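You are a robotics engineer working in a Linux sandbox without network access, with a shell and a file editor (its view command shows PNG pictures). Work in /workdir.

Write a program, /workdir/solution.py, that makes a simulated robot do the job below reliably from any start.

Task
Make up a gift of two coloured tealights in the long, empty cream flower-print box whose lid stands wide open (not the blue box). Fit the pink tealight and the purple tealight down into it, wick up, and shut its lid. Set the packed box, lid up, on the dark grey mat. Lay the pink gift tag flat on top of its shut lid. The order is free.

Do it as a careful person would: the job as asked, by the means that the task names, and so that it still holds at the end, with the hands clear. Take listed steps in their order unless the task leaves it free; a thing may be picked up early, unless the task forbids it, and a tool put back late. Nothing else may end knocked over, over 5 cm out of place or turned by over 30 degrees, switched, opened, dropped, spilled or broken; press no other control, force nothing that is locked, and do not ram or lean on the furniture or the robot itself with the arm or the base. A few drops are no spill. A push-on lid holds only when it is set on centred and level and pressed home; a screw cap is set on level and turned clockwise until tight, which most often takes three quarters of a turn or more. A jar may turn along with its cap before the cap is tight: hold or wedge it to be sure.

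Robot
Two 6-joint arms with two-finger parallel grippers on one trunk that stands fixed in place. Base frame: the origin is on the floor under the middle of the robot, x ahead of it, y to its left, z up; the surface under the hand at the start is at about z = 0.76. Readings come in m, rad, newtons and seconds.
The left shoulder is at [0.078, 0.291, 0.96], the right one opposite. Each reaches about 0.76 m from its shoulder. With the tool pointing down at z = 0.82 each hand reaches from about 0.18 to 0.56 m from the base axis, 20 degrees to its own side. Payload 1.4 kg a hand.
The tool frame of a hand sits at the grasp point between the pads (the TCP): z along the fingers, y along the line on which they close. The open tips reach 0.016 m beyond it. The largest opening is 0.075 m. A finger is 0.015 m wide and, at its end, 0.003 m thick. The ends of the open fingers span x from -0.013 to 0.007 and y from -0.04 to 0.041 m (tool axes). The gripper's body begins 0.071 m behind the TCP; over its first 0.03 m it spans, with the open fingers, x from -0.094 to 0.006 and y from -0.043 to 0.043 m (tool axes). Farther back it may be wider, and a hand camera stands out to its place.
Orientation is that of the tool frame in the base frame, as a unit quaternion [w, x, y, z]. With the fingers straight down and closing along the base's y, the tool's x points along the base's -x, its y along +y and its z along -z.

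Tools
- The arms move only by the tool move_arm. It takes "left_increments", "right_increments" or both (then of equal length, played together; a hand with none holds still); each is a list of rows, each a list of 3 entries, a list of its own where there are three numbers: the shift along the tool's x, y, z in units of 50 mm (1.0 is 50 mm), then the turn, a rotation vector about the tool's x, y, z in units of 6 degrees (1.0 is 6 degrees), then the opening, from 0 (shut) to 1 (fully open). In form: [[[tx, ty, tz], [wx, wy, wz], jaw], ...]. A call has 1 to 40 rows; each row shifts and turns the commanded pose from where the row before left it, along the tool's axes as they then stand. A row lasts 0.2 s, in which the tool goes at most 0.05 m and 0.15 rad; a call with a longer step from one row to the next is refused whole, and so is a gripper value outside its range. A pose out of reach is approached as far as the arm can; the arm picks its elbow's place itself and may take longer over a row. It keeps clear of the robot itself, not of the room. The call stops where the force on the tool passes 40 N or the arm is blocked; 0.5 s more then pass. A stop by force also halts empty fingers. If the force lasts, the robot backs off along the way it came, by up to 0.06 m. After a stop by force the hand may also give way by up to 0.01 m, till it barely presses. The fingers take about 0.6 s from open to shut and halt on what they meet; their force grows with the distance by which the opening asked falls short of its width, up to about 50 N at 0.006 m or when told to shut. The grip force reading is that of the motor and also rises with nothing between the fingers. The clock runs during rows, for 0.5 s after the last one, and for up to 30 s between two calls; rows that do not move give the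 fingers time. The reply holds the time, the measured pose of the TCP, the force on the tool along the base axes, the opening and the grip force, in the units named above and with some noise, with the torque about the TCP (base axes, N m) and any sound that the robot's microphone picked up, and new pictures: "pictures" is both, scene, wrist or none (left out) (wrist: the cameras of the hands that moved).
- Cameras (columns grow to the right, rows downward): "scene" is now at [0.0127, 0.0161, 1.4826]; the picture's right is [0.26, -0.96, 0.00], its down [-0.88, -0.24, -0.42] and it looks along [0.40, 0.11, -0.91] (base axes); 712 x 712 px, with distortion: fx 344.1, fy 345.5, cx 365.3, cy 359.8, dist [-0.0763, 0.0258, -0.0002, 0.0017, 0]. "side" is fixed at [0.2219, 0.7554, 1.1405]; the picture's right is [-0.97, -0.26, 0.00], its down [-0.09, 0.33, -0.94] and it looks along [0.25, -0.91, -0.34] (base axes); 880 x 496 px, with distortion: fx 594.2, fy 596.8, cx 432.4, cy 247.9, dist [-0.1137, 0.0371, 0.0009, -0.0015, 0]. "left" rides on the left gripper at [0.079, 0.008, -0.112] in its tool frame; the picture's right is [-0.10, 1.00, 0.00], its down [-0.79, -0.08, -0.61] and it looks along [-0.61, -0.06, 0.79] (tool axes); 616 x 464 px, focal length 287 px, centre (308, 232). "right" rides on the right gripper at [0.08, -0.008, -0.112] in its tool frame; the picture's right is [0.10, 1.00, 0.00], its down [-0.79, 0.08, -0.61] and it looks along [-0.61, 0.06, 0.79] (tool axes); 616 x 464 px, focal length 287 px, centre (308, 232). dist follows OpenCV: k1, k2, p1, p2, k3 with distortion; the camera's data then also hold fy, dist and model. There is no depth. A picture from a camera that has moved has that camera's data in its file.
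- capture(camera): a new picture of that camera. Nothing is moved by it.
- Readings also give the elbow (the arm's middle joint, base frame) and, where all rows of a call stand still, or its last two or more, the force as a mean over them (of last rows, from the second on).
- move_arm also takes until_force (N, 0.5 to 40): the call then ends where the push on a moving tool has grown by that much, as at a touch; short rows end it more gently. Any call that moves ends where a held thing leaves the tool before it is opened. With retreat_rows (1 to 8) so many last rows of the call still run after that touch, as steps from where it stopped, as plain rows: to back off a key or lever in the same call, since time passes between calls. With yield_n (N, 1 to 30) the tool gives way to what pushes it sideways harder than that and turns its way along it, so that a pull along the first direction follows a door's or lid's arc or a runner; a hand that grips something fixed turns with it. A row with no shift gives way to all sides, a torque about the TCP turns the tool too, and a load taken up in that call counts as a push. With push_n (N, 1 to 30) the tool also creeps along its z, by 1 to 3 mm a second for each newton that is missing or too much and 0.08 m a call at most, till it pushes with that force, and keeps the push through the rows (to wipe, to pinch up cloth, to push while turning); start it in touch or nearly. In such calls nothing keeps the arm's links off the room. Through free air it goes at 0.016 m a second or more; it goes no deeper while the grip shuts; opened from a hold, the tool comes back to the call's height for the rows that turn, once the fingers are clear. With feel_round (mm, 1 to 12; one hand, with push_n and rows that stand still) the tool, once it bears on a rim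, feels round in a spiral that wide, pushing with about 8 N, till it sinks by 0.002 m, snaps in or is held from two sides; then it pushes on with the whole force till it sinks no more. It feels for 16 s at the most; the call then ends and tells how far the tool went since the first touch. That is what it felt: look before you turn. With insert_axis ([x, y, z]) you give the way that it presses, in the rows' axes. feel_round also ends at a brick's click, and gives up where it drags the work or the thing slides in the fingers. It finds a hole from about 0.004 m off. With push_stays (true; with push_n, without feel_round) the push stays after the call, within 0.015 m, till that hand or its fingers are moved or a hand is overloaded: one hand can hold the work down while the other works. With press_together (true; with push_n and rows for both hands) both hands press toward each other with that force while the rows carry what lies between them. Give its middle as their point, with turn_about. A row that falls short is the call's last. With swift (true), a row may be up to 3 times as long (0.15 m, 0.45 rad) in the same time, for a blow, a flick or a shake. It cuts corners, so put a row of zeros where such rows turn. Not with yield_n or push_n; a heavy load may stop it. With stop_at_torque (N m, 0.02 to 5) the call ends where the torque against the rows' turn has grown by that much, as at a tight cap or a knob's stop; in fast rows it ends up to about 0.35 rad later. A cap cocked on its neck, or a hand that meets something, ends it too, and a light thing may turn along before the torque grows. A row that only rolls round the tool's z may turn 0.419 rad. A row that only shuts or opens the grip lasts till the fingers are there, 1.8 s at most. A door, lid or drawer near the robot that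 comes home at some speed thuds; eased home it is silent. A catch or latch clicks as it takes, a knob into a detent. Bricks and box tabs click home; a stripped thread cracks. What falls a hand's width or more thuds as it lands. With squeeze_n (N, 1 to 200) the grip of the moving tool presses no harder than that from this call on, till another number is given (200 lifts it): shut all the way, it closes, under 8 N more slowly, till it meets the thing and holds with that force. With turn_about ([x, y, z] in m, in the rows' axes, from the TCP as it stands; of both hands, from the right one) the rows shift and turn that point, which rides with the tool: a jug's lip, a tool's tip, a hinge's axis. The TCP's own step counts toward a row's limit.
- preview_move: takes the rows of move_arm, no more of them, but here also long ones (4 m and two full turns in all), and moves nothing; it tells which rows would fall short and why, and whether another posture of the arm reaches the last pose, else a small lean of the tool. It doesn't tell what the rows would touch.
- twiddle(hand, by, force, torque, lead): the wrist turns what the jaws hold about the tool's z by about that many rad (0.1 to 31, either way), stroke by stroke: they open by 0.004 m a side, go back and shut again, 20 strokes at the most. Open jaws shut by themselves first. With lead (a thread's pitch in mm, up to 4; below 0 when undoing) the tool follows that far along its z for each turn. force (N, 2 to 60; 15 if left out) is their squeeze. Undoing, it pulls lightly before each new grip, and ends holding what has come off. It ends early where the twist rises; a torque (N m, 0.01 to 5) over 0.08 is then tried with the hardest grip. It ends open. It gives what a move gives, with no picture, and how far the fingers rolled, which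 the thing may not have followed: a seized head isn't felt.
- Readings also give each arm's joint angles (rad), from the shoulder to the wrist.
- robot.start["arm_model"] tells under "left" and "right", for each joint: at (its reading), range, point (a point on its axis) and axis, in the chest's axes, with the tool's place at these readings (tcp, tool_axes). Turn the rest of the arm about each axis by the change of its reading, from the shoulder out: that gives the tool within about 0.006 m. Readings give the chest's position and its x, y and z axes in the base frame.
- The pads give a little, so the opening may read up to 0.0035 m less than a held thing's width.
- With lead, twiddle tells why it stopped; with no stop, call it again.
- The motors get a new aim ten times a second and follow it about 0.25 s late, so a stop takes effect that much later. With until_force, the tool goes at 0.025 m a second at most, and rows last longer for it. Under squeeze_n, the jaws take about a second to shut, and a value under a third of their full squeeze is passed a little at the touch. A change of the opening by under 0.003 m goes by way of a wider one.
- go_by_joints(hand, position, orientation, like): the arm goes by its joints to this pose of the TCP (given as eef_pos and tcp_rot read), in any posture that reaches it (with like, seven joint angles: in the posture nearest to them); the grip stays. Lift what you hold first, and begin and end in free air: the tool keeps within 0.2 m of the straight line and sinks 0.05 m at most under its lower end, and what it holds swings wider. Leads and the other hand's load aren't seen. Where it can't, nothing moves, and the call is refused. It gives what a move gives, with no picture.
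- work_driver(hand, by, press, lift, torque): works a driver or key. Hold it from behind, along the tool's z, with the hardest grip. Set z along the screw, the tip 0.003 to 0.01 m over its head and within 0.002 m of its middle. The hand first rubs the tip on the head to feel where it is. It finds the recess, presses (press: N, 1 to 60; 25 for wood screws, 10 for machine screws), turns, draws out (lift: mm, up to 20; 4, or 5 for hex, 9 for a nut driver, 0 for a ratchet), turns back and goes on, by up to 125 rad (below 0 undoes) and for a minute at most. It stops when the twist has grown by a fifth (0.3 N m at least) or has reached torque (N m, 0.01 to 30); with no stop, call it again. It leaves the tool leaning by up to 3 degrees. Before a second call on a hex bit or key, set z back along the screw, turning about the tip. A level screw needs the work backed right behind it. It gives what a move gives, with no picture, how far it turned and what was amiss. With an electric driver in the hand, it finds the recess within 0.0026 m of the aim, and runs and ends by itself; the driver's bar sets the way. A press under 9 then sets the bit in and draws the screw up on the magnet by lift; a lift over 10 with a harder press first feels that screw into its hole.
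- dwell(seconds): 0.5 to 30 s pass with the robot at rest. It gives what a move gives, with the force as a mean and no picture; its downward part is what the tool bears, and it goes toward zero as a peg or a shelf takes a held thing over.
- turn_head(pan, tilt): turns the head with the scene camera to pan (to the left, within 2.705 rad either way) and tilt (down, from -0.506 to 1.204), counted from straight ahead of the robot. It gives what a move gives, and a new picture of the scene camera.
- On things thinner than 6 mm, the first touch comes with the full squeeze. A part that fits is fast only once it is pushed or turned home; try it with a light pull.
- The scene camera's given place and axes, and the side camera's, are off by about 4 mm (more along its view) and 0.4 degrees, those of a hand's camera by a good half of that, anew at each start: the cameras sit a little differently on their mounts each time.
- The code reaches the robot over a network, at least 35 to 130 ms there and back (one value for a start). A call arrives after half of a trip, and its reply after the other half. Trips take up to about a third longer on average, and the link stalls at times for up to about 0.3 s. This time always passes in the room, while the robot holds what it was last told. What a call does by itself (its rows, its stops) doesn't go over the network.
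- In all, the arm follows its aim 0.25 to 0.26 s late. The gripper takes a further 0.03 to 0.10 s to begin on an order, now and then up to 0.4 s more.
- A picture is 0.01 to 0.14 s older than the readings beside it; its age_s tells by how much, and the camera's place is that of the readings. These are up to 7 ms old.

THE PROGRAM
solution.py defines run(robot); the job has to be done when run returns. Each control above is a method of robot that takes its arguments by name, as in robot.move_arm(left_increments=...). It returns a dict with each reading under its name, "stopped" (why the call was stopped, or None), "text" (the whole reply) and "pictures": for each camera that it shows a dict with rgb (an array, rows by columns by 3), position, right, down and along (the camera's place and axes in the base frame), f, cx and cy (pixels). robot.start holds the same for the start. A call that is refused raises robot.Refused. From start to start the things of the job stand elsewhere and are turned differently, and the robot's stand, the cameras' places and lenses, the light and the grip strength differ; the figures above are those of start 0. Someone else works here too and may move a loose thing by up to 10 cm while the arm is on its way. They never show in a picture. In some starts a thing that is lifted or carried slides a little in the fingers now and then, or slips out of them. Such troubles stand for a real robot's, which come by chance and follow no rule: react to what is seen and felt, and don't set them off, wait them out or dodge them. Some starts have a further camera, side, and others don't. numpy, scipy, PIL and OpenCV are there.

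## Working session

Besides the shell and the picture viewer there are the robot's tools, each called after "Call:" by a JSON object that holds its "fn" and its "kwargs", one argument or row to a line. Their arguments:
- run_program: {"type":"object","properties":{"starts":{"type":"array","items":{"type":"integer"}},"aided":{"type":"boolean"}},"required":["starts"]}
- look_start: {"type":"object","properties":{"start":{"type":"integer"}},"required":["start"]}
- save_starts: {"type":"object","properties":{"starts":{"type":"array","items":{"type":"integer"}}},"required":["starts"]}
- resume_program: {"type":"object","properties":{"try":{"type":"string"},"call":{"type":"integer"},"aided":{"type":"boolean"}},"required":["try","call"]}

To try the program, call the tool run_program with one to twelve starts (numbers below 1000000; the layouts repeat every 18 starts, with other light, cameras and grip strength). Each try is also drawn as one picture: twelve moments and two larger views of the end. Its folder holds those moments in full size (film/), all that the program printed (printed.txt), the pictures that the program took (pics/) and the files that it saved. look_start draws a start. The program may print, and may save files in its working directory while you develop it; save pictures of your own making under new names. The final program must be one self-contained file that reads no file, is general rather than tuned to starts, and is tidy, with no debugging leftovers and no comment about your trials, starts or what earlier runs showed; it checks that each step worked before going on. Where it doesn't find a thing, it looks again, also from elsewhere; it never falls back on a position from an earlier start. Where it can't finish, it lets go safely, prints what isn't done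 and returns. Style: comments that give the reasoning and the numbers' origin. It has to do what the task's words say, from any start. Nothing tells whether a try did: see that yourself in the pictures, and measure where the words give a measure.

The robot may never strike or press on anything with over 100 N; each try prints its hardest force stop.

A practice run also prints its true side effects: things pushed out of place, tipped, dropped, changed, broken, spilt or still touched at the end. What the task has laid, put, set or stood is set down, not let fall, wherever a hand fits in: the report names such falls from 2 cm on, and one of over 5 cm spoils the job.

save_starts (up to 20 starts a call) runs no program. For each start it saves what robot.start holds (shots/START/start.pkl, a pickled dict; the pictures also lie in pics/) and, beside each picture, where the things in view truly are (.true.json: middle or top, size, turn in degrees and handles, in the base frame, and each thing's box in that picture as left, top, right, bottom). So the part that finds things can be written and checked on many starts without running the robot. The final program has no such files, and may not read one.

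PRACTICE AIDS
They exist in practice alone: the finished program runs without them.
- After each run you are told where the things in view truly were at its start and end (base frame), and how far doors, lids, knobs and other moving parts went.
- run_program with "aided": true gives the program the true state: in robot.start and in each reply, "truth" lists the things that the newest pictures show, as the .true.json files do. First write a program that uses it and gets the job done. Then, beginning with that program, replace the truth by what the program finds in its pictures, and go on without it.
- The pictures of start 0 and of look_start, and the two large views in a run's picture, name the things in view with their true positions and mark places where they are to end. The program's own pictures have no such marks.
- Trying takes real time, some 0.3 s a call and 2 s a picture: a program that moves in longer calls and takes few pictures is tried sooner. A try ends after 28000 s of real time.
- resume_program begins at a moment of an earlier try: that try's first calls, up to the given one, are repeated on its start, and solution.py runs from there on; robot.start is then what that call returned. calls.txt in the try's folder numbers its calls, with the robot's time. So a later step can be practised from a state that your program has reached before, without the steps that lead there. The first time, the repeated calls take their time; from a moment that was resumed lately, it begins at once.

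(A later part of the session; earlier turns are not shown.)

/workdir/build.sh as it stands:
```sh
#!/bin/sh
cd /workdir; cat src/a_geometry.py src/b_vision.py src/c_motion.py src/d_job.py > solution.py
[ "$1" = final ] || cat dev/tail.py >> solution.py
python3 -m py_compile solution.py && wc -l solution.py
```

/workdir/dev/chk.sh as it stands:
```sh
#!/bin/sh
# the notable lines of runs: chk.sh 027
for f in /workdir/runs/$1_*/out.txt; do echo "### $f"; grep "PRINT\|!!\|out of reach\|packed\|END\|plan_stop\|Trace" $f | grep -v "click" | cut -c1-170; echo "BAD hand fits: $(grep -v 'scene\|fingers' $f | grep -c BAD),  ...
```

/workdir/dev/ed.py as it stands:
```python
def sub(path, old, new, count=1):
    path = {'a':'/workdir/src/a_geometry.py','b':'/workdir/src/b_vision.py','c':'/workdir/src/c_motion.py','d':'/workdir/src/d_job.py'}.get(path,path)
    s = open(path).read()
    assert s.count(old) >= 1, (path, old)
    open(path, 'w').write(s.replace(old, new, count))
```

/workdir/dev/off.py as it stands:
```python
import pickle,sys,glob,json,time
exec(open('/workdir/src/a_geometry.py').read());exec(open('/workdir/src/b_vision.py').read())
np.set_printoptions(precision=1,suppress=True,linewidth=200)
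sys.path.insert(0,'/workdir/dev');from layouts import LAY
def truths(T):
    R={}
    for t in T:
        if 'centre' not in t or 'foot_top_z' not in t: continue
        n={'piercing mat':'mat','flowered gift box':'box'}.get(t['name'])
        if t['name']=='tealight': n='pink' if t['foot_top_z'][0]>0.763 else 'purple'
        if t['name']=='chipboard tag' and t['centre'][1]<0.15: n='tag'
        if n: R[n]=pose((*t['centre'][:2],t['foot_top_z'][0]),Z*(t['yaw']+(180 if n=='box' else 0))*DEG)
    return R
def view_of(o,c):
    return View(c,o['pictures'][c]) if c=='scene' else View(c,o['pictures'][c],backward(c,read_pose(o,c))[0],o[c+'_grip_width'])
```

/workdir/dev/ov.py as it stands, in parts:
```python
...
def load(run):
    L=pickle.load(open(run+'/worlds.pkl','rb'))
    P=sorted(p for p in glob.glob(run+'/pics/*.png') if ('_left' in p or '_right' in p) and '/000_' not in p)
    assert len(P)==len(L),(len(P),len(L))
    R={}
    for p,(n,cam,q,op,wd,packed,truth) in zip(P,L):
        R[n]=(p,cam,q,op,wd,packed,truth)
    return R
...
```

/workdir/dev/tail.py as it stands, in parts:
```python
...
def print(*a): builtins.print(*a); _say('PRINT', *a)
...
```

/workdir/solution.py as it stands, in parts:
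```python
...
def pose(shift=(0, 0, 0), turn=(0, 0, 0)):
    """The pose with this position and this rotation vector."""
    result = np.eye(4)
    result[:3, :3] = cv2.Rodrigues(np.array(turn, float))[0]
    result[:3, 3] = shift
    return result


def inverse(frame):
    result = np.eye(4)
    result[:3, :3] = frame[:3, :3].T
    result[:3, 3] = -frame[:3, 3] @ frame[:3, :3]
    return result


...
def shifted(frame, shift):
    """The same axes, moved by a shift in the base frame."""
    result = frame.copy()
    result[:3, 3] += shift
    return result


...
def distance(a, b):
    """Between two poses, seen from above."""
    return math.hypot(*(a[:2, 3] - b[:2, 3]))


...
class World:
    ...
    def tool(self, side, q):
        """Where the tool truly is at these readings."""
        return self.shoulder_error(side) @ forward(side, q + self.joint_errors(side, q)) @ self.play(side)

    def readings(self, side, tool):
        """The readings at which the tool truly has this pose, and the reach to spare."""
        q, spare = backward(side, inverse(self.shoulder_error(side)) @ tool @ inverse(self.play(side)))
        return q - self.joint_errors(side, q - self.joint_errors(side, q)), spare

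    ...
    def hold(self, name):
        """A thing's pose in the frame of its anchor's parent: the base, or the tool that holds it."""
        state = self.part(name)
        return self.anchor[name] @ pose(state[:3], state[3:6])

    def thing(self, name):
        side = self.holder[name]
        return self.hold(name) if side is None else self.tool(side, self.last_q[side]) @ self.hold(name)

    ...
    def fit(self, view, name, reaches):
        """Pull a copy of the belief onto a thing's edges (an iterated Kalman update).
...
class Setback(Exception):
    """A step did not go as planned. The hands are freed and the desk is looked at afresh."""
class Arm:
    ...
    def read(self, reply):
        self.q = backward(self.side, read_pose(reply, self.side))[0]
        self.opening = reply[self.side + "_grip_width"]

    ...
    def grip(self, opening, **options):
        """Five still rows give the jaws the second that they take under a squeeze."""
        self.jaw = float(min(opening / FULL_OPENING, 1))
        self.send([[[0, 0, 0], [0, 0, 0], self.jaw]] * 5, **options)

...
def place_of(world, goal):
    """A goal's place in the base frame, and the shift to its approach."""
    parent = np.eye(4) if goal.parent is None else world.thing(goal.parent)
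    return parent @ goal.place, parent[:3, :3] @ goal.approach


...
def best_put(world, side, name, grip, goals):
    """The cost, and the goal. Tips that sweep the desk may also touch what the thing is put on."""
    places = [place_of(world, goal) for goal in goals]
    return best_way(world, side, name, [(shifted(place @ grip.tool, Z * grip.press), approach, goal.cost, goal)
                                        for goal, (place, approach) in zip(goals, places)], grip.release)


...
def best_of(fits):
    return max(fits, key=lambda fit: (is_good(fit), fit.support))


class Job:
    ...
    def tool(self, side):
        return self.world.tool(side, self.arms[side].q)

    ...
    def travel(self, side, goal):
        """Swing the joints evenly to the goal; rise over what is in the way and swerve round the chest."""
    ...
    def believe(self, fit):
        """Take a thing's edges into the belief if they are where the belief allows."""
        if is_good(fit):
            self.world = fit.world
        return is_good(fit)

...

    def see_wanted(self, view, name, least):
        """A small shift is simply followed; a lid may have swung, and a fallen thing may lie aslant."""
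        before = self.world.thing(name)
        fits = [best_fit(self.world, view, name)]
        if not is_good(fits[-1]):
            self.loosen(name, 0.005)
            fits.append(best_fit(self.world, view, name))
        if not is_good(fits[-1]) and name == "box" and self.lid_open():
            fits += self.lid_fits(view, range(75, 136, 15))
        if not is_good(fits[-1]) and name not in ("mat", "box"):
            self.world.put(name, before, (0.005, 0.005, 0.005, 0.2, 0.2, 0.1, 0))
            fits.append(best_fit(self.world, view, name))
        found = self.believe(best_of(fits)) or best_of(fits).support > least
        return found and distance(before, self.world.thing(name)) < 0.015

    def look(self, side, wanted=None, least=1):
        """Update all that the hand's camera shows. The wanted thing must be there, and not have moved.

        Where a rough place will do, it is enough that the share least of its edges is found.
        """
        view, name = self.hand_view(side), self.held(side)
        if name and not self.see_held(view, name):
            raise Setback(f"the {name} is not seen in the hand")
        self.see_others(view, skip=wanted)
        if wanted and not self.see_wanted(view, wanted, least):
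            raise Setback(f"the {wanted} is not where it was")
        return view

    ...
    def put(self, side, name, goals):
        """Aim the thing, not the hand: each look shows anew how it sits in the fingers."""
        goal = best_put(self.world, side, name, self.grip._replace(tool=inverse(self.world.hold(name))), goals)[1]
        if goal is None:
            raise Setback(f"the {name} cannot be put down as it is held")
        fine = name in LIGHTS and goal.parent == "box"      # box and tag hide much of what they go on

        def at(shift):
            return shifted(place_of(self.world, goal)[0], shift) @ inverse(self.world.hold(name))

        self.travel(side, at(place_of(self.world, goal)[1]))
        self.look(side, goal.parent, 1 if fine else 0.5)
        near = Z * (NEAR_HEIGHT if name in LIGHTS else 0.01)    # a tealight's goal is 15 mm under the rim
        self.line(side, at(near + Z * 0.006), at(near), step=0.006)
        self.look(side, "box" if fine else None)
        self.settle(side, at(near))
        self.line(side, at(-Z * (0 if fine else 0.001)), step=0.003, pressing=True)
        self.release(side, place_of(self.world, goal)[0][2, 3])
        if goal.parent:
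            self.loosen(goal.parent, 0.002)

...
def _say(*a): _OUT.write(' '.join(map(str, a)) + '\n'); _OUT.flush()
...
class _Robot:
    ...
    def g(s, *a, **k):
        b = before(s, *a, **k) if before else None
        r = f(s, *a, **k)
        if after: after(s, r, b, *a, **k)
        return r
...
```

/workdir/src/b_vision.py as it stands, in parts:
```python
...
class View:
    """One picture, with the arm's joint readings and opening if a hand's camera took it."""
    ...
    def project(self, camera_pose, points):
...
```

```bash
cd /workdir && cat > /tmp/e3.py <<'EOF'
exec(open('/workdir/dev/ed.py').read())
sub('d', """        found = self.believe(best_of(fits)) or best_of(fits).support > least
        return found and distance(before, self.world.thing(name)) < 0.015

    def look(self, side, wanted=None, least=1):
        \"\"\"Update all that the hand's camera shows. The wanted thing must be there, and not have moved.

        Where a rough place will do, it is enough that the share least of its edges is found.
        \"\"\"
""", """        fit = best_of(fits)
        found = self.believe(fit) or (roughly and (fit.support > 0.5 or fit.seen < 20))
        return found and distance(before, self.world.thing(name)) < 0.015

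    def look(self, side, wanted=None, roughly=False):
        \"\"\"Update all that the hand's camera shows. The wanted thing must be there, and not have moved.

        Where its rough place will do, it is enough that the picture does not speak against it.
        \"\"\"
""")
sub('d', "def see_wanted(self, view, name, least):", "def see_wanted(self, view, name, roughly):")
sub('d', "self.see_wanted(view, wanted, least)", "self.see_wanted(view, wanted, roughly)")
sub('d', "self.look(side, goal.parent, 1 if fine else 0.5)", "self.look(side, goal.parent, roughly=not fine)")
EOF
python3 /tmp/e3.py && cat > dev/x_drop.py <<'EOF'

# my own faults, to try the recovery: chosen by the layout
_PLANS = {(0.312, 0.180): [('box', 'mid'), ('pink', 'over'), ('tag', 'over')],
          (0.288, 0.065): [('pink', 'miss'), ('purple', 'near'), ('tag', 'edge')],
          (0.290, 0.095): [('box', 'over'), ('pink', 'mid'), ('purple', 'miss2')],
          (0.299, 0.052): [('pink', 'miss2'), ('purple', 'over'), ('tag', 'mid')]}
_put = Job.put; _F = {}
def _faulty(s, side, name, goals):
    if 'plan' not in _F:
        m = s.world.thing('mat')[:2, 3]; _F['plan'] = dict(_PLANS[min(_PLANS, key=lambda k: np.linalg.norm(m - k))])
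    mode = _F['plan'].pop(name, None)
    if mode is None: return _put(s, side, name, goals)
    _say('PRINT FAULT', name, mode)
    if mode.startswith('miss'):
        off = 0.007 if mode == 'miss' else -0.007
        return _put(s, side, name, [g._replace(place=pose((0, off, 0.008)) @ g.place) for g in goals])
    goal = best_put(s.world, side, name, s.grip._replace(tool=inverse(s.world.hold(name))), goals)[1]
    P, ap = place_of(s.world, goal); T = shifted(P, ap) @ inverse(s.world.hold(name))
    if mode == 'mid':
        a, b = s.arms[side].q, s.world.readings(side, T)[0]; z = s.tool(side)[2, 3]
        T = s.world.tool(side, (a + b) / 2); T[2, 3] = z + 0.01
    if mode == 'edge': T = shifted(T, s.world.thing('box')[:3, 1] * 0.028)
    if mode == 'near': T = shifted(P, Z * 0.035) @ inverse(s.world.hold(name))
    s.travel(side, T); arm = s.arms[side]
    arm.grip(arm.opening + 0.014); arm.grip(0); arm.lost = True
    raise Setback('dropped on purpose')
Job.put = _faulty
EOF
./build.sh && cat dev/x_drop.py >> solution.py
```

```text
1646 solution.py
```

Call:
{"fn": "run_program", "kwargs": {
  "starts": [0,5,6,7],
  "aided": true
}}

```text
start 0: the program ran to its end; ended at 476 s after 172 calls; force stops 0; side effects: none; picture: runs/030_start0/film.png
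truly, at the start (base frame, m): tealight middle [0.5, -0.063, 0.772], turned -110.0 degrees; flowered gift box top [0.485, 0.055, 0.766], turned 99.0 degrees; tealight middle [0.516, 0.274, 0.767], turned -159.0 degrees; flowered gift box lid middle [0.455, 0.05, 0.805], turned to 120.2 degrees (shut 0.0, open 135.0); flowered gift box middle [0.485, 0.055, 0.774], turned 99.0 degrees; piercing mat top [0.312, 0.18, 0.769], turned 148.0 degrees; chipboard tag middle [0.333, -0.18, 0.761], turned 6.0 degrees; piercing mat middle [0.312, 0.18, 0.764], turned 152.0 degrees; peach paper sheet middle [0.495, -0.4, 0.76], its own corners [[0.417, -0.298, 0.761], [0.425, -0.508, 0.76], [0.573, -0.502, 0.76], [0.565, -0.293, 0.76]], 100% lying open; powdered tag middle [0.455, -0.625, 0.761], turned -85.0 degrees; ribbon middle [0.55, 0.137, 0.771], its own corners [[0.52, 0.152, 0.776], [0.52, 0.152, 0.767], [0.531, 0.107, 0.767], [0.53, 0.107, 0.776]], 13% lying open; peach ribbon spool middle [0.552, 0.137, 0.771], turned -90.0 degrees; chipboard tag middle [0.465, 0.4, 0.761], turned -82.0 degrees; grid pad middle [0.57, 0.002, 0.762], turned -90.0 degrees; paper piercer middle [0.582, 0.034, 0.77], turned -64.0 degrees; rubber stamp middle [0.63, -0.44, 0.773], turned -80.0 degrees
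truly, at the end (base frame, m): tealight middle [0.357, 0.114, 0.774], turned 62.0 degrees; flowered gift box top [0.313, 0.183, 0.77], turned 0.0 degrees; tealight middle [0.516, 0.274, 0.767], turned -159.0 degrees; flowered gift box lid middle [0.313, 0.215, 0.807], turned to 126.7 degrees (shut 0.0, open 135.0); flowered gift box middle [0.313, 0.183, 0.778], turned 0.0 degrees; piercing mat top [0.312, 0.18, 0.769], turned 148.0 degrees; chipboard tag middle [0.333, -0.18, 0.761], turned 6.0 degrees; powdered tag middle [0.455, -0.625, 0.761], turned -85.0 degrees; chipboard tag middle [0.465, 0.4, 0.761], turned -82.0 degrees; score board middle [0.5, 0.604, 0.767], turned -90.0 degrees; peach paper sheet middle [0.495, -0.4, 0.76], its own corners [[0.417, -0.298, 0.761], [0.425, -0.508, 0.76], [0.573, -0.502, 0.76], [0.565, -0.293, 0.76]], 100% lying open; piercing mat middle [0.312, 0.18, 0.764], turned 152.0 degrees
truly, parts that move: flowered gift box lid turns from 0 (shut) to 135 (open) degrees: 120.2 at the start, 120.2 to 126.7 on the way, 126.7 at the end; green gift box lid turns from 0 (shut) to 135 (open) degrees: -0 at the start, -0 to -0 on the way, -0 at the end
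Looking afresh: dropped on purpose
Looking afresh: the box is not where it was
Looking afresh: dropped on purpose
Looking afresh: the pink is not where it was
Looking afresh: the pink is not where it was
Looking afresh: not found: pink
Looking afresh: not found: pink
Looking afresh: not found: pink
Not done: finding the pink

start 5: the program ran to its end; ended at 402 s after 133 calls; force stops 0; side effects: none; picture: runs/030_start5/film.png
truly, at the start (base frame, m): tealight middle [0.505, -0.063, 0.772], turned -91.0 degrees; flowered gift box top [0.535, 0.055, 0.766], turned 99.0 degrees; tealight middle [0.564, 0.304, 0.767], turned 171.0 degrees; flowered gift box lid middle [0.505, 0.05, 0.805], turned to 120.2 degrees (shut 0.0, open 135.0); flowered gift box middle [0.535, 0.055, 0.774], turned 99.0 degrees; piercing mat top [0.288, 0.065, 0.769], turned 13.0 degrees; chipboard tag middle [0.259, -0.065, 0.761], turned 104.0 degrees; piercing mat middle [0.288, 0.065, 0.764], turned 17.0 degrees; bone folder middle [0.579, -0.107, 0.768], turned -148.0 degrees; ball stylus middle [0.609, -0.132, 0.77], turned -164.0 degrees; grid pad middle [0.62, 0.002, 0.762], turned -90.0 degrees; ribbon middle [0.6, 0.137, 0.771], its own corners [[0.57, 0.152, 0.776], [0.57, 0.152, 0.767], [0.581, 0.107, 0.767], [0.58, 0.107, 0.776]], 13% lying open; peach ribbon spool middle [0.602, 0.137, 0.771], turned -90.0 degrees; chipboard tag middle [0.515, 0.4, 0.761], turned -82.0 degrees; paper piercer middle [0.632, 0.034, 0.77], turned -64.0 degrees; tape runner middle [0.685, -0.178, 0.773], turned 6.0 degrees
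truly, at the end (base frame, m): tealight middle [0.31, 0.039, 0.777], turned -85.0 degrees; flowered gift box top [0.288, 0.061, 0.77], turned -46.0 degrees; tealight middle [0.267, 0.084, 0.777], turned -148.0 degrees; flowered gift box lid middle [0.286, 0.06, 0.788], turned to -0.0 degrees (shut 0.0, open 135.0); flowered gift box middle [0.288, 0.061, 0.778], turned -46.0 degrees; piercing mat top [0.288, 0.065, 0.769], turned 13.0 degrees; chipboard tag middle [0.265, 0.044, 0.783], turned 134.0 degrees; powdered tag middle [0.505, -0.625, 0.761], turned -85.0 degrees
truly, parts that move: flowered gift box lid turns from 0 (shut) to 135 (open) degrees: 120.2 at the start, -0 to 124.6 on the way, -0 at the end
Looking afresh: dropped on purpose
Looking afresh: dropped on purpose
Looking afresh: no hand can bring the tag to its place
Looking afresh: no hand can bring the tag to its place
Looking afresh: no hand can bring the tag to its place
Looking afresh: no hand can bring the tag to its place
Looking afresh: no hand can bring the tag to its place
Not done: laying the tag on the lid

start 6: the program ran to its end; ended at 453 s after 172 calls; force stops 0; side effects: none; picture: runs/030_start6/film.png
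truly, at the start (base frame, m): tealight middle [0.536, -0.114, 0.772], turned 169.0 degrees; flowered gift box top [0.535, 0.005, 0.766], turned 99.0 degrees; tealight middle [0.485, 0.218, 0.767], turned 173.0 degrees; flowered gift box lid middle [0.505, 0.0, 0.805], turned to 120.2 degrees (shut 0.0, open 135.0); flowered gift box middle [0.535, 0.005, 0.774], turned 99.0 degrees; piercing mat top [0.29, 0.095, 0.769], turned -166.0 degrees; chipboard tag middle [0.308, -0.238, 0.761], turned 10.0 degrees; piercing mat middle [0.29, 0.095, 0.764], turned -162.0 degrees; ribbon middle [0.6, 0.087, 0.771], its own corners [[0.57, 0.102, 0.776], [0.57, 0.102, 0.767], [0.581, 0.057, 0.767], [0.58, 0.057, 0.776]], 13% lying open; peach ribbon spool middle [0.602, 0.087, 0.771], turned -90.0 degrees; peach paper sheet middle [0.545, -0.45, 0.76], its own corners [[0.467, -0.348, 0.761], [0.475, -0.558, 0.76], [0.623, -0.552, 0.76], [0.615, -0.343, 0.76]], 100% lying open; chipboard tag middle [0.515, 0.35, 0.761], turned -82.0 degrees; powdered tag middle [0.505, -0.675, 0.761], turned -85.0 degrees; grid pad middle [0.62, -0.048, 0.762], turned -90.0 degrees; paper piercer middle [0.632, -0.016, 0.77], turned -64.0 degrees; bone folder middle [0.579, -0.157, 0.768], turned -148.0 degrees
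truly, at the end (base frame, m): tealight middle [0.272, 0.12, 0.777], turned 170.0 degrees; flowered gift box top [0.296, 0.097, 0.77], turned -43.0 degrees; tealight middle [0.32, 0.075, 0.777], turned -129.0 degrees; flowered gift box lid middle [0.295, 0.095, 0.788], turned to -0.0 degrees (shut 0.0, open 135.0); flowered gift box middle [0.296, 0.097, 0.778], turned -43.0 degrees; piercing mat top [0.29, 0.095, 0.769], turned -166.0 degrees; chipboard tag middle [0.299, 0.097, 0.79], turned -43.0 degrees; powdered tag middle [0.505, -0.675, 0.761], turned -85.0 degrees
truly, parts that move: flowered gift box lid turns from 0 (shut) to 135 (open) degrees: 120.2 at the start, -0 to 133.8 on the way, -0 at the end; green gift box lid turns from 0 (shut) to 135 (open) degrees: -0 at the start, -0 to -0 on the way, -0 at the end
Looking afresh: dropped on purpose
Looking afresh: the box is not seen in the hand
Looking afresh: dropped on purpose
The gift is made up.

start 7: the program ran to its end; ended at 653 s after 248 calls; force stops 0; side effects: none; picture: runs/030_start7/film.png
truly, at the start (base frame, m): tealight middle [0.505, -0.065, 0.772], turned 175.0 degrees; flowered gift box top [0.485, 0.055, 0.766], turned 99.0 degrees; tealight middle [0.5, 0.253, 0.767], turned 160.0 degrees; flowered gift box lid middle [0.455, 0.05, 0.805], turned to 120.2 degrees (shut 0.0, open 135.0); flowered gift box middle [0.485, 0.055, 0.774], turned 99.0 degrees; piercing mat top [0.299, 0.052, 0.769], turned -159.0 degrees; chipboard tag middle [0.249, -0.162, 0.761], turned 99.0 degrees; piercing mat middle [0.299, 0.052, 0.764], turned -155.0 degrees; peach paper sheet middle [0.495, -0.4, 0.76], its own corners [[0.417, -0.298, 0.761], [0.425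, -0.508, 0.76], [0.573, -0.502, 0.76], [0.565, -0.292, 0.76]], 100% lying open; powdered tag middle [0.455, -0.625, 0.761], turned -85.0 degrees; ribbon middle [0.55, 0.137, 0.771], its own corners [[0.52, 0.152, 0.776], [0.52, 0.152, 0.767], [0.531, 0.107, 0.767], [0.53, 0.107, 0.776]], 13% lying open; peach ribbon spool middle [0.552, 0.137, 0.771], turned -90.0 degrees; rubber stamp middle [0.63, -0.44, 0.773], turned -80.0 degrees; glue stick middle [0.64, -0.53, 0.808], turned -90.0 degrees; ink pad lid middle [0.64, -0.34, 0.773], turned -90.0 degrees; grid pad middle [0.57, 0.002, 0.762], turned -90.0 degrees
truly, at the end (base frame, m): tealight middle [0.315, 0.03, 0.777], turned 6.0 degrees; flowered gift box top [0.297, 0.05, 0.77], turned -50.0 degrees; tealight middle [0.268, 0.083, 0.788], turned -50.0 degrees; flowered gift box lid middle [0.323, 0.073, 0.805], turned to 135.0 degrees (shut 0.0, open 135.0); flowered gift box middle [0.297, 0.05, 0.778], turned -50.0 degrees; piercing mat top [0.299, 0.052, 0.769], turned -159.0 degrees; chipboard tag middle [0.249, -0.162, 0.761], turned 99.0 degrees; powdered tag middle [0.455, -0.625, 0.761], turned -85.0 degrees; score board middle [0.5, 0.604, 0.767], turned -90.0 degrees; chipboard tag middle [0.465, 0.4, 0.761], turned -82.0 degrees; peach paper sheet middle [0.495, -0.4, 0.76], its own corners [[0.417, -0.298, 0.761], [0.425, -0.508, 0.76], [0.573, -0.502, 0.76], [0.565, -0.292, 0.76]], 100% lying open
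truly, parts that move: flowered gift box lid turns from 0 (shut) to 135 (open) degrees: 120.2 at the start, 120.2 to 135 on the way, 135 at the end
Looking afresh: the purple is not where it was
Looking afresh: dropped on purpose
Looking afresh: not found: purple
Looking afresh: not found: purple
Looking afresh: not found: purple
Looking afresh: not found: purple
Looking afresh: not found: purple
Looking afresh: not found: purple
Not done: finding the purple
```

```bash
cd /workdir && dev/chk.sh 030 | cut -c1-130 | grep -v "not found\|no hand"; cat > dev/crop.py <<'EOF'
# crop.py run:x,y ... last scene picture with the first head pose, round a place
exec(open('/workdir/dev/ov.py').read().split("if __name__")[0])
ims=[]
for a in sys.argv[1:]:
    run,xy,*k=a.split(':');P=sorted(glob.glob(f'runs/{run}/pics/*_scene.png'));p=P[int(k[0]) if k else -1]
    pic=json.load(open(p[:-4]+'.json'));pic['rgb']=cv2.imread(p)[...,::-1];v=View('scene',pic)
    c=v.project(v.given,np.array([*map(float,xy.split(',')),0.78]));k=5;h=45
    M=np.float32([[k,0,-k*(c[0]-h)],[0,k,-k*(c[1]-h)]])
    ims.append(cv2.warpAffine(cv2.imread(p),M,(2*h*k,2*h*k),flags=cv2.INTER_CUBIC))
cv2.imwrite('v/m.png',np.hstack(ims))
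EOF
python3 dev/crop.py 030_start0:0.33,0.14 030_start5:0.28,0.05 030_start7:0.28,0.07
```

```text
### /workdir/runs/030_start0/out.txt
PRINT FAULT box mid
PRINT Looking afresh: dropped on purpose
PRINT Looking afresh: the box is not where it was
PRINT FAULT pink over
PRINT Looking afresh: dropped on purpose
PRINT Looking afresh: the pink is not where it was
PRINT Looking afresh: the pink is not where it was
PRINT Not done: finding the pink
END t=476 cpu=40
BAD hand fits: 71, max force 13.2083
### /workdir/runs/030_start5/out.txt
PRINT FAULT pink miss
   packed {'pink': (array([-32.7,   2. ,   2.2]), 3.0)}
PRINT FAULT purple near
PRINT Looking afresh: dropped on purpose
   packed {'pink': (array([-32.7,   2. ,   2.2]), 3.0), 'purple': (array([30. , -0.5,  0.7]), 2.8)}
PRINT FAULT tag edge
PRINT Looking afresh: dropped on purpose
== plan_stop ['tag'] call 111 t=320
== plan_stop ['tag'] call 112 t=321
== plan_stop ['tag'] call 131 t=400
== plan_stop ['tag'] call 132 t=401
== plan_stop ['tag'] call 133 t=402
PRINT Not done: laying the tag on the lid
END t=402 cpu=24
BAD hand fits: 4, max force 13.5521
### /workdir/runs/030_start6/out.txt
PRINT FAULT box over
PRINT Looking afresh: dropped on purpose
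PRINT Looking afresh: the box is not seen in the hand
PRINT FAULT pink mid
PRINT Looking afresh: dropped on purpose
   packed {'pink': (array([32. ,  0.7,  1.2]), 1.4)}
PRINT FAULT purple miss2
   packed {'purple': (array([-33.5,   1.1,   1.6]), 4.0), 'pink': (array([31.7,  0.9,  1.5]), 2.8)}
PRINT The gift is made up.
END t=453 cpu=31
BAD hand fits: 8, max force 13.3038
### /workdir/runs/030_start7/out.txt
PRINT FAULT pink miss2
   packed {}
   packed {}
   packed {'pink': (array([-28.8,   0.6,   1. ]), 2.3)}
PRINT Looking afresh: the purple is not where it was
PRINT FAULT purple over
PRINT Looking afresh: dropped on purpose
   packed {'pink': (array([-28.8,   0.6,   1. ]), 2.3)}
PRINT Not done: finding the purple
END t=653 cpu=36
BAD hand fits: 16, max force 11.7932
```

View /workdir/v/m.png

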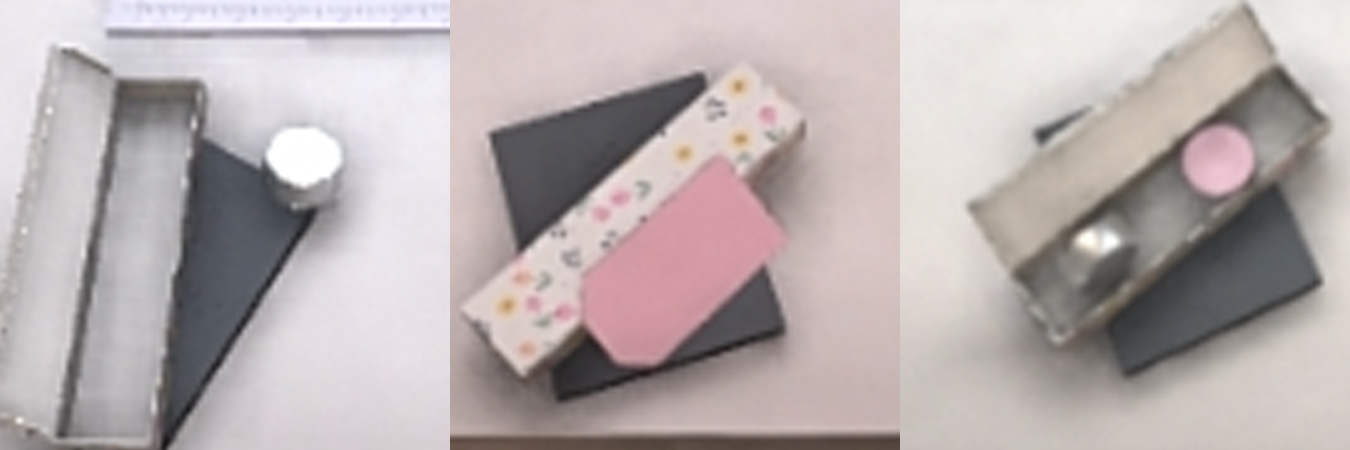

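```bash
cd /workdir && python3 - <<'EOF'
import glob,re,numpy as np
for f in sorted(glob.glob('runs/02[5789]_*/out.txt')):
    held=None
    for l in open(f):
        m=re.match(r'== put \w+ (\w+)',l)
        if m: held=m[1]
        if l.startswith(('== release','== survey')): held=None
        m=re.match(r'\s+fit (\d+) (left|right) (\w+) (\S+) s(\d+) d \[([^\]]*)\]',l)
        if m and m[3]==held:
            d=np.array(m[6].split(),float)
            if np.linalg.norm(d)>(2.8 if held!='box' else 6) or int(m[5])>12: print(f[5:-8],l.strip()[:110])
EOF
sed -n '/== put left box/,/== take left box/p' runs/030_start0/out.txt | grep -v "search\|scene tag\|scene pink\|scene purple" | head -24 | cut -c1-150; grep -B6 "PRINT Looking afresh: the box is not" runs/030_start0/out.txt runs/030_start6/out.txt -h | cut -c1-150
```

```text
025_start0 fit 106 right tag 1.00/27 s2 d [1.4 0.  2.7] at [296.2 178.7 827. ] tilt 2.3 yaw -179.7 truth-est [ 5.8  1.3 -
025_start1 fit 70 right pink 1.00/32 s4 d [ 2.3  0.3 -2.7] at [342.8 241.4 827.2] tilt 29.6 truth-est [ -0.8  -2.4 -14.2]
028_start15 fit 78 left purple 0.62/32 s4 d [-0.3  8.1  3.2] at [322.9 122.4 805. ] tilt 26.5 truth-est [ -4.9  -3.4 -15. 
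028_start15 fit 131 right tag 1.00/21 s3 d [0.9 0.1 2.8] at [297.3 123.7 827.9] tilt 1.8 yaw 165.1 truth-est [ 2.7  3.3 -3
028_start9 fit 105 right tag 1.00/21 s2 d [-1.2 -0.5  2.7] at [378.2 -40.9 826.4] tilt 2.1 yaw 15.5 truth-est [ 7.8 -0.1 
029_start35 fit 107 right tag 1.00/19 s2 d [-0.7 -0.7  2.7] at [322.7 -87.4 824.6] tilt 2.1 yaw 46.2 truth-est [ 3.3  0.4 
== put left box call 52
   53 line l to [388.5 180.6 822.3] err [-1.6 -0.  -0.3] rot [ 0.1  0.2 -0. ] f [3.8, -1.4, 0.0] w 0.0002
      fit 54 left box 0.97/80 s0 d [ 0.   0.3 -0.1] at [306.2 179.1 798.9] tilt 0.3 yaw 179.9 lid 121 truth-est [4.8 2.9 1.1] tilt 2
      fit 54 left mat 1.00/56 s0 d [ 0.  -0.1 -0. ] at [307.9 178.7 760. ] tilt 0.1 yaw 151.8 truth-est [ 4.1  1.3 -0. ] tilt 0
   55 line l to [388.5 180.4 802.4] err [ 0.7 -0.9  0.1] rot [-0.3 -0.3 -0.2] f [-3.0, 1.7, 2.0] w 0.0002
      fit 56 left box 0.91/80 s0 d [ 0.  -0.  -0.4] at [308.7 178.  778.2] tilt 0.6 yaw -179.8 lid 121 truth-est [5.3 4.  2.8] tilt 1
      fit 56 left mat 1.00/45 s0 d [-0. -0.  0.] at [307.9 178.7 760. ] tilt 0.1 yaw 151.8 truth-est [ 4.1  1.3 -0. ] tilt 0
   57 line l to [388.5 180.1 791.6] err [-0.3  0.3 -0.6] rot [-0.1 -0.  -0.2] f [-1.0, 0.3, 1.0] w 0.0002
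== release ['left'] call 57 t=178
   58 grip (0.018,) -> 0.0181 moved [-0.1 -0.4 -0.4] f [-1.0, -0.2, 1.6]
   59 line l to [388.2 180.  840.5] err [ 0.4 -0.5 -0.7] rot [-0.1  0.3  0.1] f [-0.4, -1.1, -2.2] w 0.0181
== survey [] call 59 t=182
   61 line l to [152.3 553.7 976. ] err [-0.4  0.   0.5] rot [-0.2 -0.4 -0.1] f [1.0, -0.7, -1.0] w 0.0181
      fit 62 scene mat 0.84/64 s0 d [0.  0.1 0. ] at [307.9 178.7 760.1] tilt 0.0 yaw 151.8 
      fit 62 scene mat 0.83/64 s0 d [0.  3.1 0. ] at [307.9 178.8 760. ] tilt 0.0 yaw 152.0 
      fit 62 scene mat 0.17/88 s0 d [-0.7  0.5 -0. ] at [295.2 116.2 760. ] tilt 0.0 yaw 179.6  BAD
      fit 62 scene mat 0.13/86 s1 d [-22.5   1.6  -0. ] at [292.9 115.8 760. ] tilt 0.0 yaw 179.5  BAD
      fit 62 scene mat 0.84/64 s0 d [0.1 0.3 0. ] at [308. 179. 760.] tilt 0.0 yaw 152.0 
      fit 62 scene box 0.93/159 s1 d [0.4 0.9 0.1] at [308.1 180.2 769.1] tilt 0.0 yaw 179.5 lid 125 truth-est [ 4.9  2.8 -0.1] tilt 0
== pack ['pink'] call 62 t=193
== take right pink lean 20 at [-4.  0. 22.] call 62
   63 line r to [493.2 -67.5 844.5] err [-0.5  2.9  2.5] rot [0.5 0.1 0.1] f [-0.2, 0.5, 2.1] w 0.054
      fit 64 right purple 1.00/32 s2 d [ 0.1 -0.1 -0.2] at [510.7 271.2 760.6] tilt 0.6 truth-est [ 5.3  2.8 -0.6] tilt 0
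      fit 64 right pink 1.00/32 s2 d [-1.1  0.2  0.9] at [495.9 -65.4 763.5] tilt 0.4 truth-est [4.1 2.4 1.5] tilt 0
      fit 40 left box 0.32/171 s6 d [ 7.2 -4.5  0.1] at [373.9 102.9 762.6] tilt 0.0 yaw -132.9 lid 123 truth-est [-29.9 -61.9  -2.6] tilt 0 BAD
      fit 40 left box 0.23/131 s1 d [ 1.3 -0.5  0. ] at [367.9 106.9 762.5] tilt 0.0 yaw -131.4 lid 81 truth-est [-23.9 -65.9  -2.5] tilt 0 BAD
      fit 40 left box 0.31/134 s1 d [-1.1  2.3 -0.1] at [365.5 109.6 762.4] tilt 0.0 yaw -132.0 lid 89 truth-est [-21.5 -68.6  -2.4] tilt 0 BAD
      fit 40 left box 0.35/171 s0 d [0.9 1.3 0. ] at [367.6 108.6 762.5] tilt 0.0 yaw -132.6 lid 107 truth-est [-23.6 -67.6  -2.5] tilt 0 BAD
      fit 40 left box 0.27/165 s13 d [ 5.8 -7.1  0.2] at [372.5 100.3 762.7] tilt 0.0 yaw -132.0 lid 129 truth-est [-28.5 -59.3  -2.7] tilt 0 BAD
      fit 40 left box 0.24/106 s0 d [ 0.7  0.2 -0. ] at [367.4 107.6 762.5] tilt 0.0 yaw -133.6 lid 135 truth-est [-23.4 -66.6  -2.5] tilt 0 BAD
PRINT Looking afresh: the box is not where it was
--
   47 line l to [350.8  45.5 813.3] err [ 0.1 -0.4  0.3] rot [-0.1  0.1 -0.2] f [3.8, -2.5, -2.8] w 0.0211
   48 line l to [350.8  45.5 791.3] err [-0.1 -1.8  0.5] rot [-0.1  0.   0.1] f [4.1, -2.7, 1.5] w 0.0211
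   49 grip (0,) -> 0.0007 moved [-0.7  1.  -1.8] f [0.9, -1.0, 2.2]
   50 line l to [350.8  45.5 825.3] err [ 0.4  0.4 -2.1] rot [0.1 0.3 0. ] f [-0.2, 0.5, -1.9] w 0.0007
      fit 51 left box 0.62/109 s1 d [-0.1 -0.1 -1.1] at [293.7 102.2 800.9] tilt 1.6 yaw 135.6 lid 134 truth-est [ 0.3 -0.2  0.1] tilt 1 BAD
      fit 51 left box 0.59/109 s1 d [3.  3.1 1.9] at [296.8 105.4 803.9] tilt 8.1 yaw 135.6 lid 132 truth-est [-2.8 -3.4 -2.9] tilt 1 BAD
PRINT Looking afresh: the box is not seen in the hand
```

```bash
cd /workdir && python3 - <<'EOF'
import glob,re,numpy as np
R=[]
for f in sorted(glob.glob('runs/02[789]_*/out.txt')+glob.glob('runs/030_*/out.txt')):
    best={}
    for l in open(f):
        m=re.match(r'\s+fit (\d+) (left|right) box (\S+)/(\d+) s(\d+) .* lid (\d+) truth-est \[([^\]]*)\]',l)
        if m and int(m[6])>0 and int(m[4])>60 and np.linalg.norm(np.array(m[7].split(),float))<12:
            k=int(m[1]);best[k]=max(best.get(k,0),float(m[3]))
    R+=[(v,f[5:-8]+':'+str(k)) for k,v in best.items()]
R.sort();print(len(R),np.percentile([r[0] for r in R],[1,5,10,25,50]));print(R[:14])
EOF
```

```text
300 [0.54  0.719 0.78  0.86  0.91 ]
[(0.31, '030_start7:79'), (0.49, '029_start26:47'), (0.54, '029_start26:43'), (0.54, '029_start26:49'), (0.58, '029_start26:41'), (0.61, '029_start26:55'), (0.62, '030_start6:51'), (0.66, '028_start10:76'), (0.66, '028_start10:78'), (0.66, '029_start29:70'), (0.67, '028_start15:76'), (0.67, '029_start26:57'), (0.68, '028_start9:73'), (0.69, '030_start6:45')]
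```

```bash
cd /workdir && ls && wc -l src/*.py && cat build.sh && cat src/a_geometry.py
```

```text
__pycache__
build.sh
dev
mk.sh
pics
runs
shots
solution.py
src
start0
summ.py
v
  191 src/a_geometry.py
  563 src/b_vision.py
  272 src/c_motion.py
  560 src/d_job.py
 1586 total
#!/bin/sh
cd /workdir; cat src/a_geometry.py src/b_vision.py src/c_motion.py src/d_job.py > solution.py
[ "$1" = final ] || cat dev/tail.py >> solution.py
python3 -m py_compile solution.py && wc -l solution.py
"""Make up the gift: box on the mat, two tealights in it, lid shut, tag on top.

The order is free, so the open box goes to the mat first. There the hands can stand nearly
upright for the fine work, and the packed box need not be carried.

The arms' readings are some degrees off. One Kalman filter therefore estimates the arms' errors
together with the places of the things, from the things' edges in every picture. Each step looks
first, acts, and is judged by a new picture; what has slipped or was moved is sought again.

Lengths are in metres and angles in radians. A pose is a 4 x 4 matrix.
"""
import contextlib
import copy
import itertools
import math
from collections import namedtuple

import cv2
import numpy as np

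DEG = math.pi / 180
X, Y, Z = np.eye(3)

# Heights and sizes of the things, measured on the desk.
TABLE = 0.760
PAD = 0.005                         # the grid pad's thickness
MAT = (0.125, 0.100, 0.009)
TAG = (0.090, 0.050, 0.001)
BOX = (0.162, 0.040, 0.019)
WALL = 0.001
LID_WIDTH, FLAP = 0.0395, 0.0085    # the tuck flap hangs square from the lid's free edge
HINGE = np.array([0, -0.0195, 0.020])   # box axes: x along it, y to its front, z up from its foot
LID_OPEN, LID_STOP = 122 * DEG, 135 * DEG
SHUT_BOX = (0.162, 0.040, 0.0205)
LIGHT_RADIUS, LIGHT_HEIGHT = 0.018, 0.015
WAX_RADIUS = 0.0175
LIGHTS = ("pink", "purple")
THINGS = ("mat", "box", "tag") + LIGHTS

# The arms, from robot.start["arm_model"], in the form that has a closed inverse.
SIDES = {"left": 1, "right": -1}
SHOULDER_OUT, UPPER_ARM, WRIST_LINK = 0.020, 0.264, 0.074
FOREARM, FOREARM_BEND = math.hypot(0.060, 0.245), math.atan2(0.060, 0.245)
WRIST_TO_TCP = np.array([0.044, 0, 0.1663])
JOINT_LOW = np.array([-2.5, -1.536, 0.035, -1.536, -1.535, -2.059])
JOINT_HIGH = np.array([2.5, 2.059, 3.054, 1.536, 1.535, 2.059])
TIP = 0.016                         # the fingertips reach this far beyond the TCP
FULL_OPENING = 0.075
# Round one fingertip, in the tool's axes with y counted from the finger's inner face.
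FINGER_CORNERS = ((0.0034, 0.0069, 0.002), (0.0054, 0.0027, TIP), (0.0054, 0, TIP), (-0.0054, 0, TIP),
                  (-0.0107, 0, 0.0105), (-0.0225, 0, -0.004))
CHEST_PLATE = (0.163, 0.42, 0.86)   # its front, half width and top, from the pictures; it hangs low over the desk
# The robot keeps its hand off a chest plate and off the shoulders' posts. These balls (x, y, z in
# the tool's frame, radius) for camera, body and fingers match preview_move to within 0.017 m.
CHEST_FRONT, CHEST_HEIGHT, CHEST_HALF_THICKNESS, POST_RADIUS = 0.138, 0.832, 0.011, 0.031
HAND_BALLS = np.array([(0.09, 0, -0.12, 0.036), (-0.046, 0.017, -0.078, 0.083), (-0.046, -0.017, -0.078, 0.083),
                       (-0.007, 0.033, -0.012, 0.046), (-0.007, -0.033, -0.012, 0.046)])


# ---------------------------------------------------------------------------------------------
# Geometry and kinematics
# ---------------------------------------------------------------------------------------------

def pose(shift=(0, 0, 0), turn=(0, 0, 0)):
    """The pose with this position and this rotation vector."""
    result = np.eye(4)
    result[:3, :3] = cv2.Rodrigues(np.array(turn, float))[0]
    result[:3, 3] = shift
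    return result


def inverse(frame):
    result = np.eye(4)
    result[:3, :3] = frame[:3, :3].T
    result[:3, 3] = -frame[:3, 3] @ frame[:3, :3]
    return result


def apply(frame, points):
    return np.asarray(points, float) @ frame[:3, :3].T + frame[:3, 3]


def shifted(frame, shift):
    """The same axes, moved by a shift in the base frame."""
    result = frame.copy()
    result[:3, 3] += shift
    return result


def turn_of(frame):
    return cv2.Rodrigues(np.ascontiguousarray(frame[:3, :3]))[0].ravel()


def yaw_of(frame):
    return math.atan2(frame[1, 0], frame[0, 0])


def tilt_of(frame):
    return math.acos(min(1.0, max(-1.0, frame[2, 2])))


def wrap(angle, period=2 * math.pi):
    return (angle + period / 2) % period - period / 2


def distance(a, b):
    """Between two poses, seen from above."""
    return math.hypot(*(a[:2, 3] - b[:2, 3]))


def between(start, end, step):
    """Poses on the straight way to end, at most step apart and turning by at most 3 steps each."""
    shift, turn = end[:3, 3] - start[:3, 3], turn_of(inverse(start) @ end)
    count = math.ceil(max(np.linalg.norm(shift) / step, np.linalg.norm(turn) / (3 * step), 1))
    return [shifted(start @ pose(turn=turn * t), shift * t) for t in np.arange(1, count + 1) / count]


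def hand_pose(tip, yaw, lean):
    """The tool with its fingertips' middle at tip.

    At yaw 0 the jaws close along y and the camera is on the side of -x. With a positive lean
    the fingers point away from the camera's side.
    """
    return pose(tip, Z * yaw) @ pose(turn=Y * (math.pi - lean)) @ pose(-Z * TIP)


def shoulder(side):
    return np.array([0.06, 0.3 * SIDES[side], 0.96])


def forward(side, q):
    """The tool's pose at the joint angles swing, shoulder, elbow, pitch, side tilt and roll."""
    slopes = np.array([q[1], q[1] + q[2] - FOREARM_BEND, q[1] + q[2] + q[3]])
    links = np.array([UPPER_ARM, FOREARM, WRIST_LINK])
    wrist = pose((SHOULDER_OUT + links @ np.sin(slopes), 0, links @ np.cos(slopes)), Y * slopes[2])
    hand = pose(turn=X * q[4]) @ pose(turn=Z * q[5]) @ pose(WRIST_TO_TCP)
    return pose(shoulder(side), Z * q[0]) @ wrist @ hand


def backward(side, tool):
    """The joint angles for a tool pose, and how much farther the arm could stretch."""
    wrist = apply(tool, -WRIST_TO_TCP) - shoulder(side)
    swing = math.atan2(wrist[1], wrist[0])
    axes = pose(turn=-Z * swing) @ tool
    slope = math.atan2(axes[0, 2], axes[2, 2]) % (2 * math.pi)
    out = math.hypot(wrist[0], wrist[1]) - SHOULDER_OUT - WRIST_LINK * math.sin(slope)
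    up = wrist[2] - WRIST_LINK * math.cos(slope)
    span = math.hypot(out, up)
    cosine = (span ** 2 - UPPER_ARM ** 2 - FOREARM ** 2) / (2 * UPPER_ARM * FOREARM)
    bend = math.acos(min(1.0, max(-1.0, cosine)))
    lift = math.atan2(out, up) - math.atan2(FOREARM * math.sin(bend),
                                            UPPER_ARM + FOREARM * math.cos(bend))
    elbow = bend + FOREARM_BEND
    q = np.array([swing, lift, elbow, slope - lift - elbow,
                  math.asin(min(1.0, max(-1.0, -axes[1, 2]))), math.atan2(axes[1, 0], axes[1, 1])])
    return q, UPPER_ARM + FOREARM - span


def body_gap(side, q):
    """How far the hand keeps from the robot's own chest and shoulder."""
    centres = apply(forward(side, q), HAND_BALLS[:, :3])
    plate = np.hypot(np.maximum(centres[:, 0] - CHEST_FRONT, 0),
                     np.maximum(np.abs(centres[:, 2] - CHEST_HEIGHT) - CHEST_HALF_THICKNESS, 0))
    post = np.hypot(*(centres - shoulder(side))[:, :2].T) - POST_RADIUS
    return (np.minimum(plate, post) - HAND_BALLS[:, 3]).min()


def plate_gap(points):
    """How far these points keep from the chest plate, which the robot minds only for its own parts."""
    x, y, z = np.transpose(points)
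    return np.linalg.norm(np.maximum(np.column_stack([x, np.abs(y), z]) - CHEST_PLATE, 0), axis=1).min()


def hand_points(opening):
    """Points on the fingers' edges and under the camera, in the tool's frame.

    A finger is a wedge: its back flares by 0.85 and its thickness by 0.3 of the depth from its tip.
    """
    fingers = [(x, sign * (opening / 2 + y), TIP - depth)
               for depth in np.arange(0, 0.07, 0.004) for sign in (1, -1)
               for x in (0.0054, -0.0054 - 0.85 * depth) for y in (0, 0.0027 + 0.3 * depth)]
    camera = [(x, y, z) for x, z in ((0.06, -0.095), (0.08, -0.11), (0.105, -0.13)) for y in (-0.03, 0, 0.03)]
    return np.array(fingers + camera)


def read_pose(reply, side):
    w, *axis = reply[side + "_tcp_rot"]
    size = np.linalg.norm(axis)
    return pose(reply[side + "_eef_pos"], np.array(axis) * 2 * math.atan2(size, w) / max(size, 1e-9))
```

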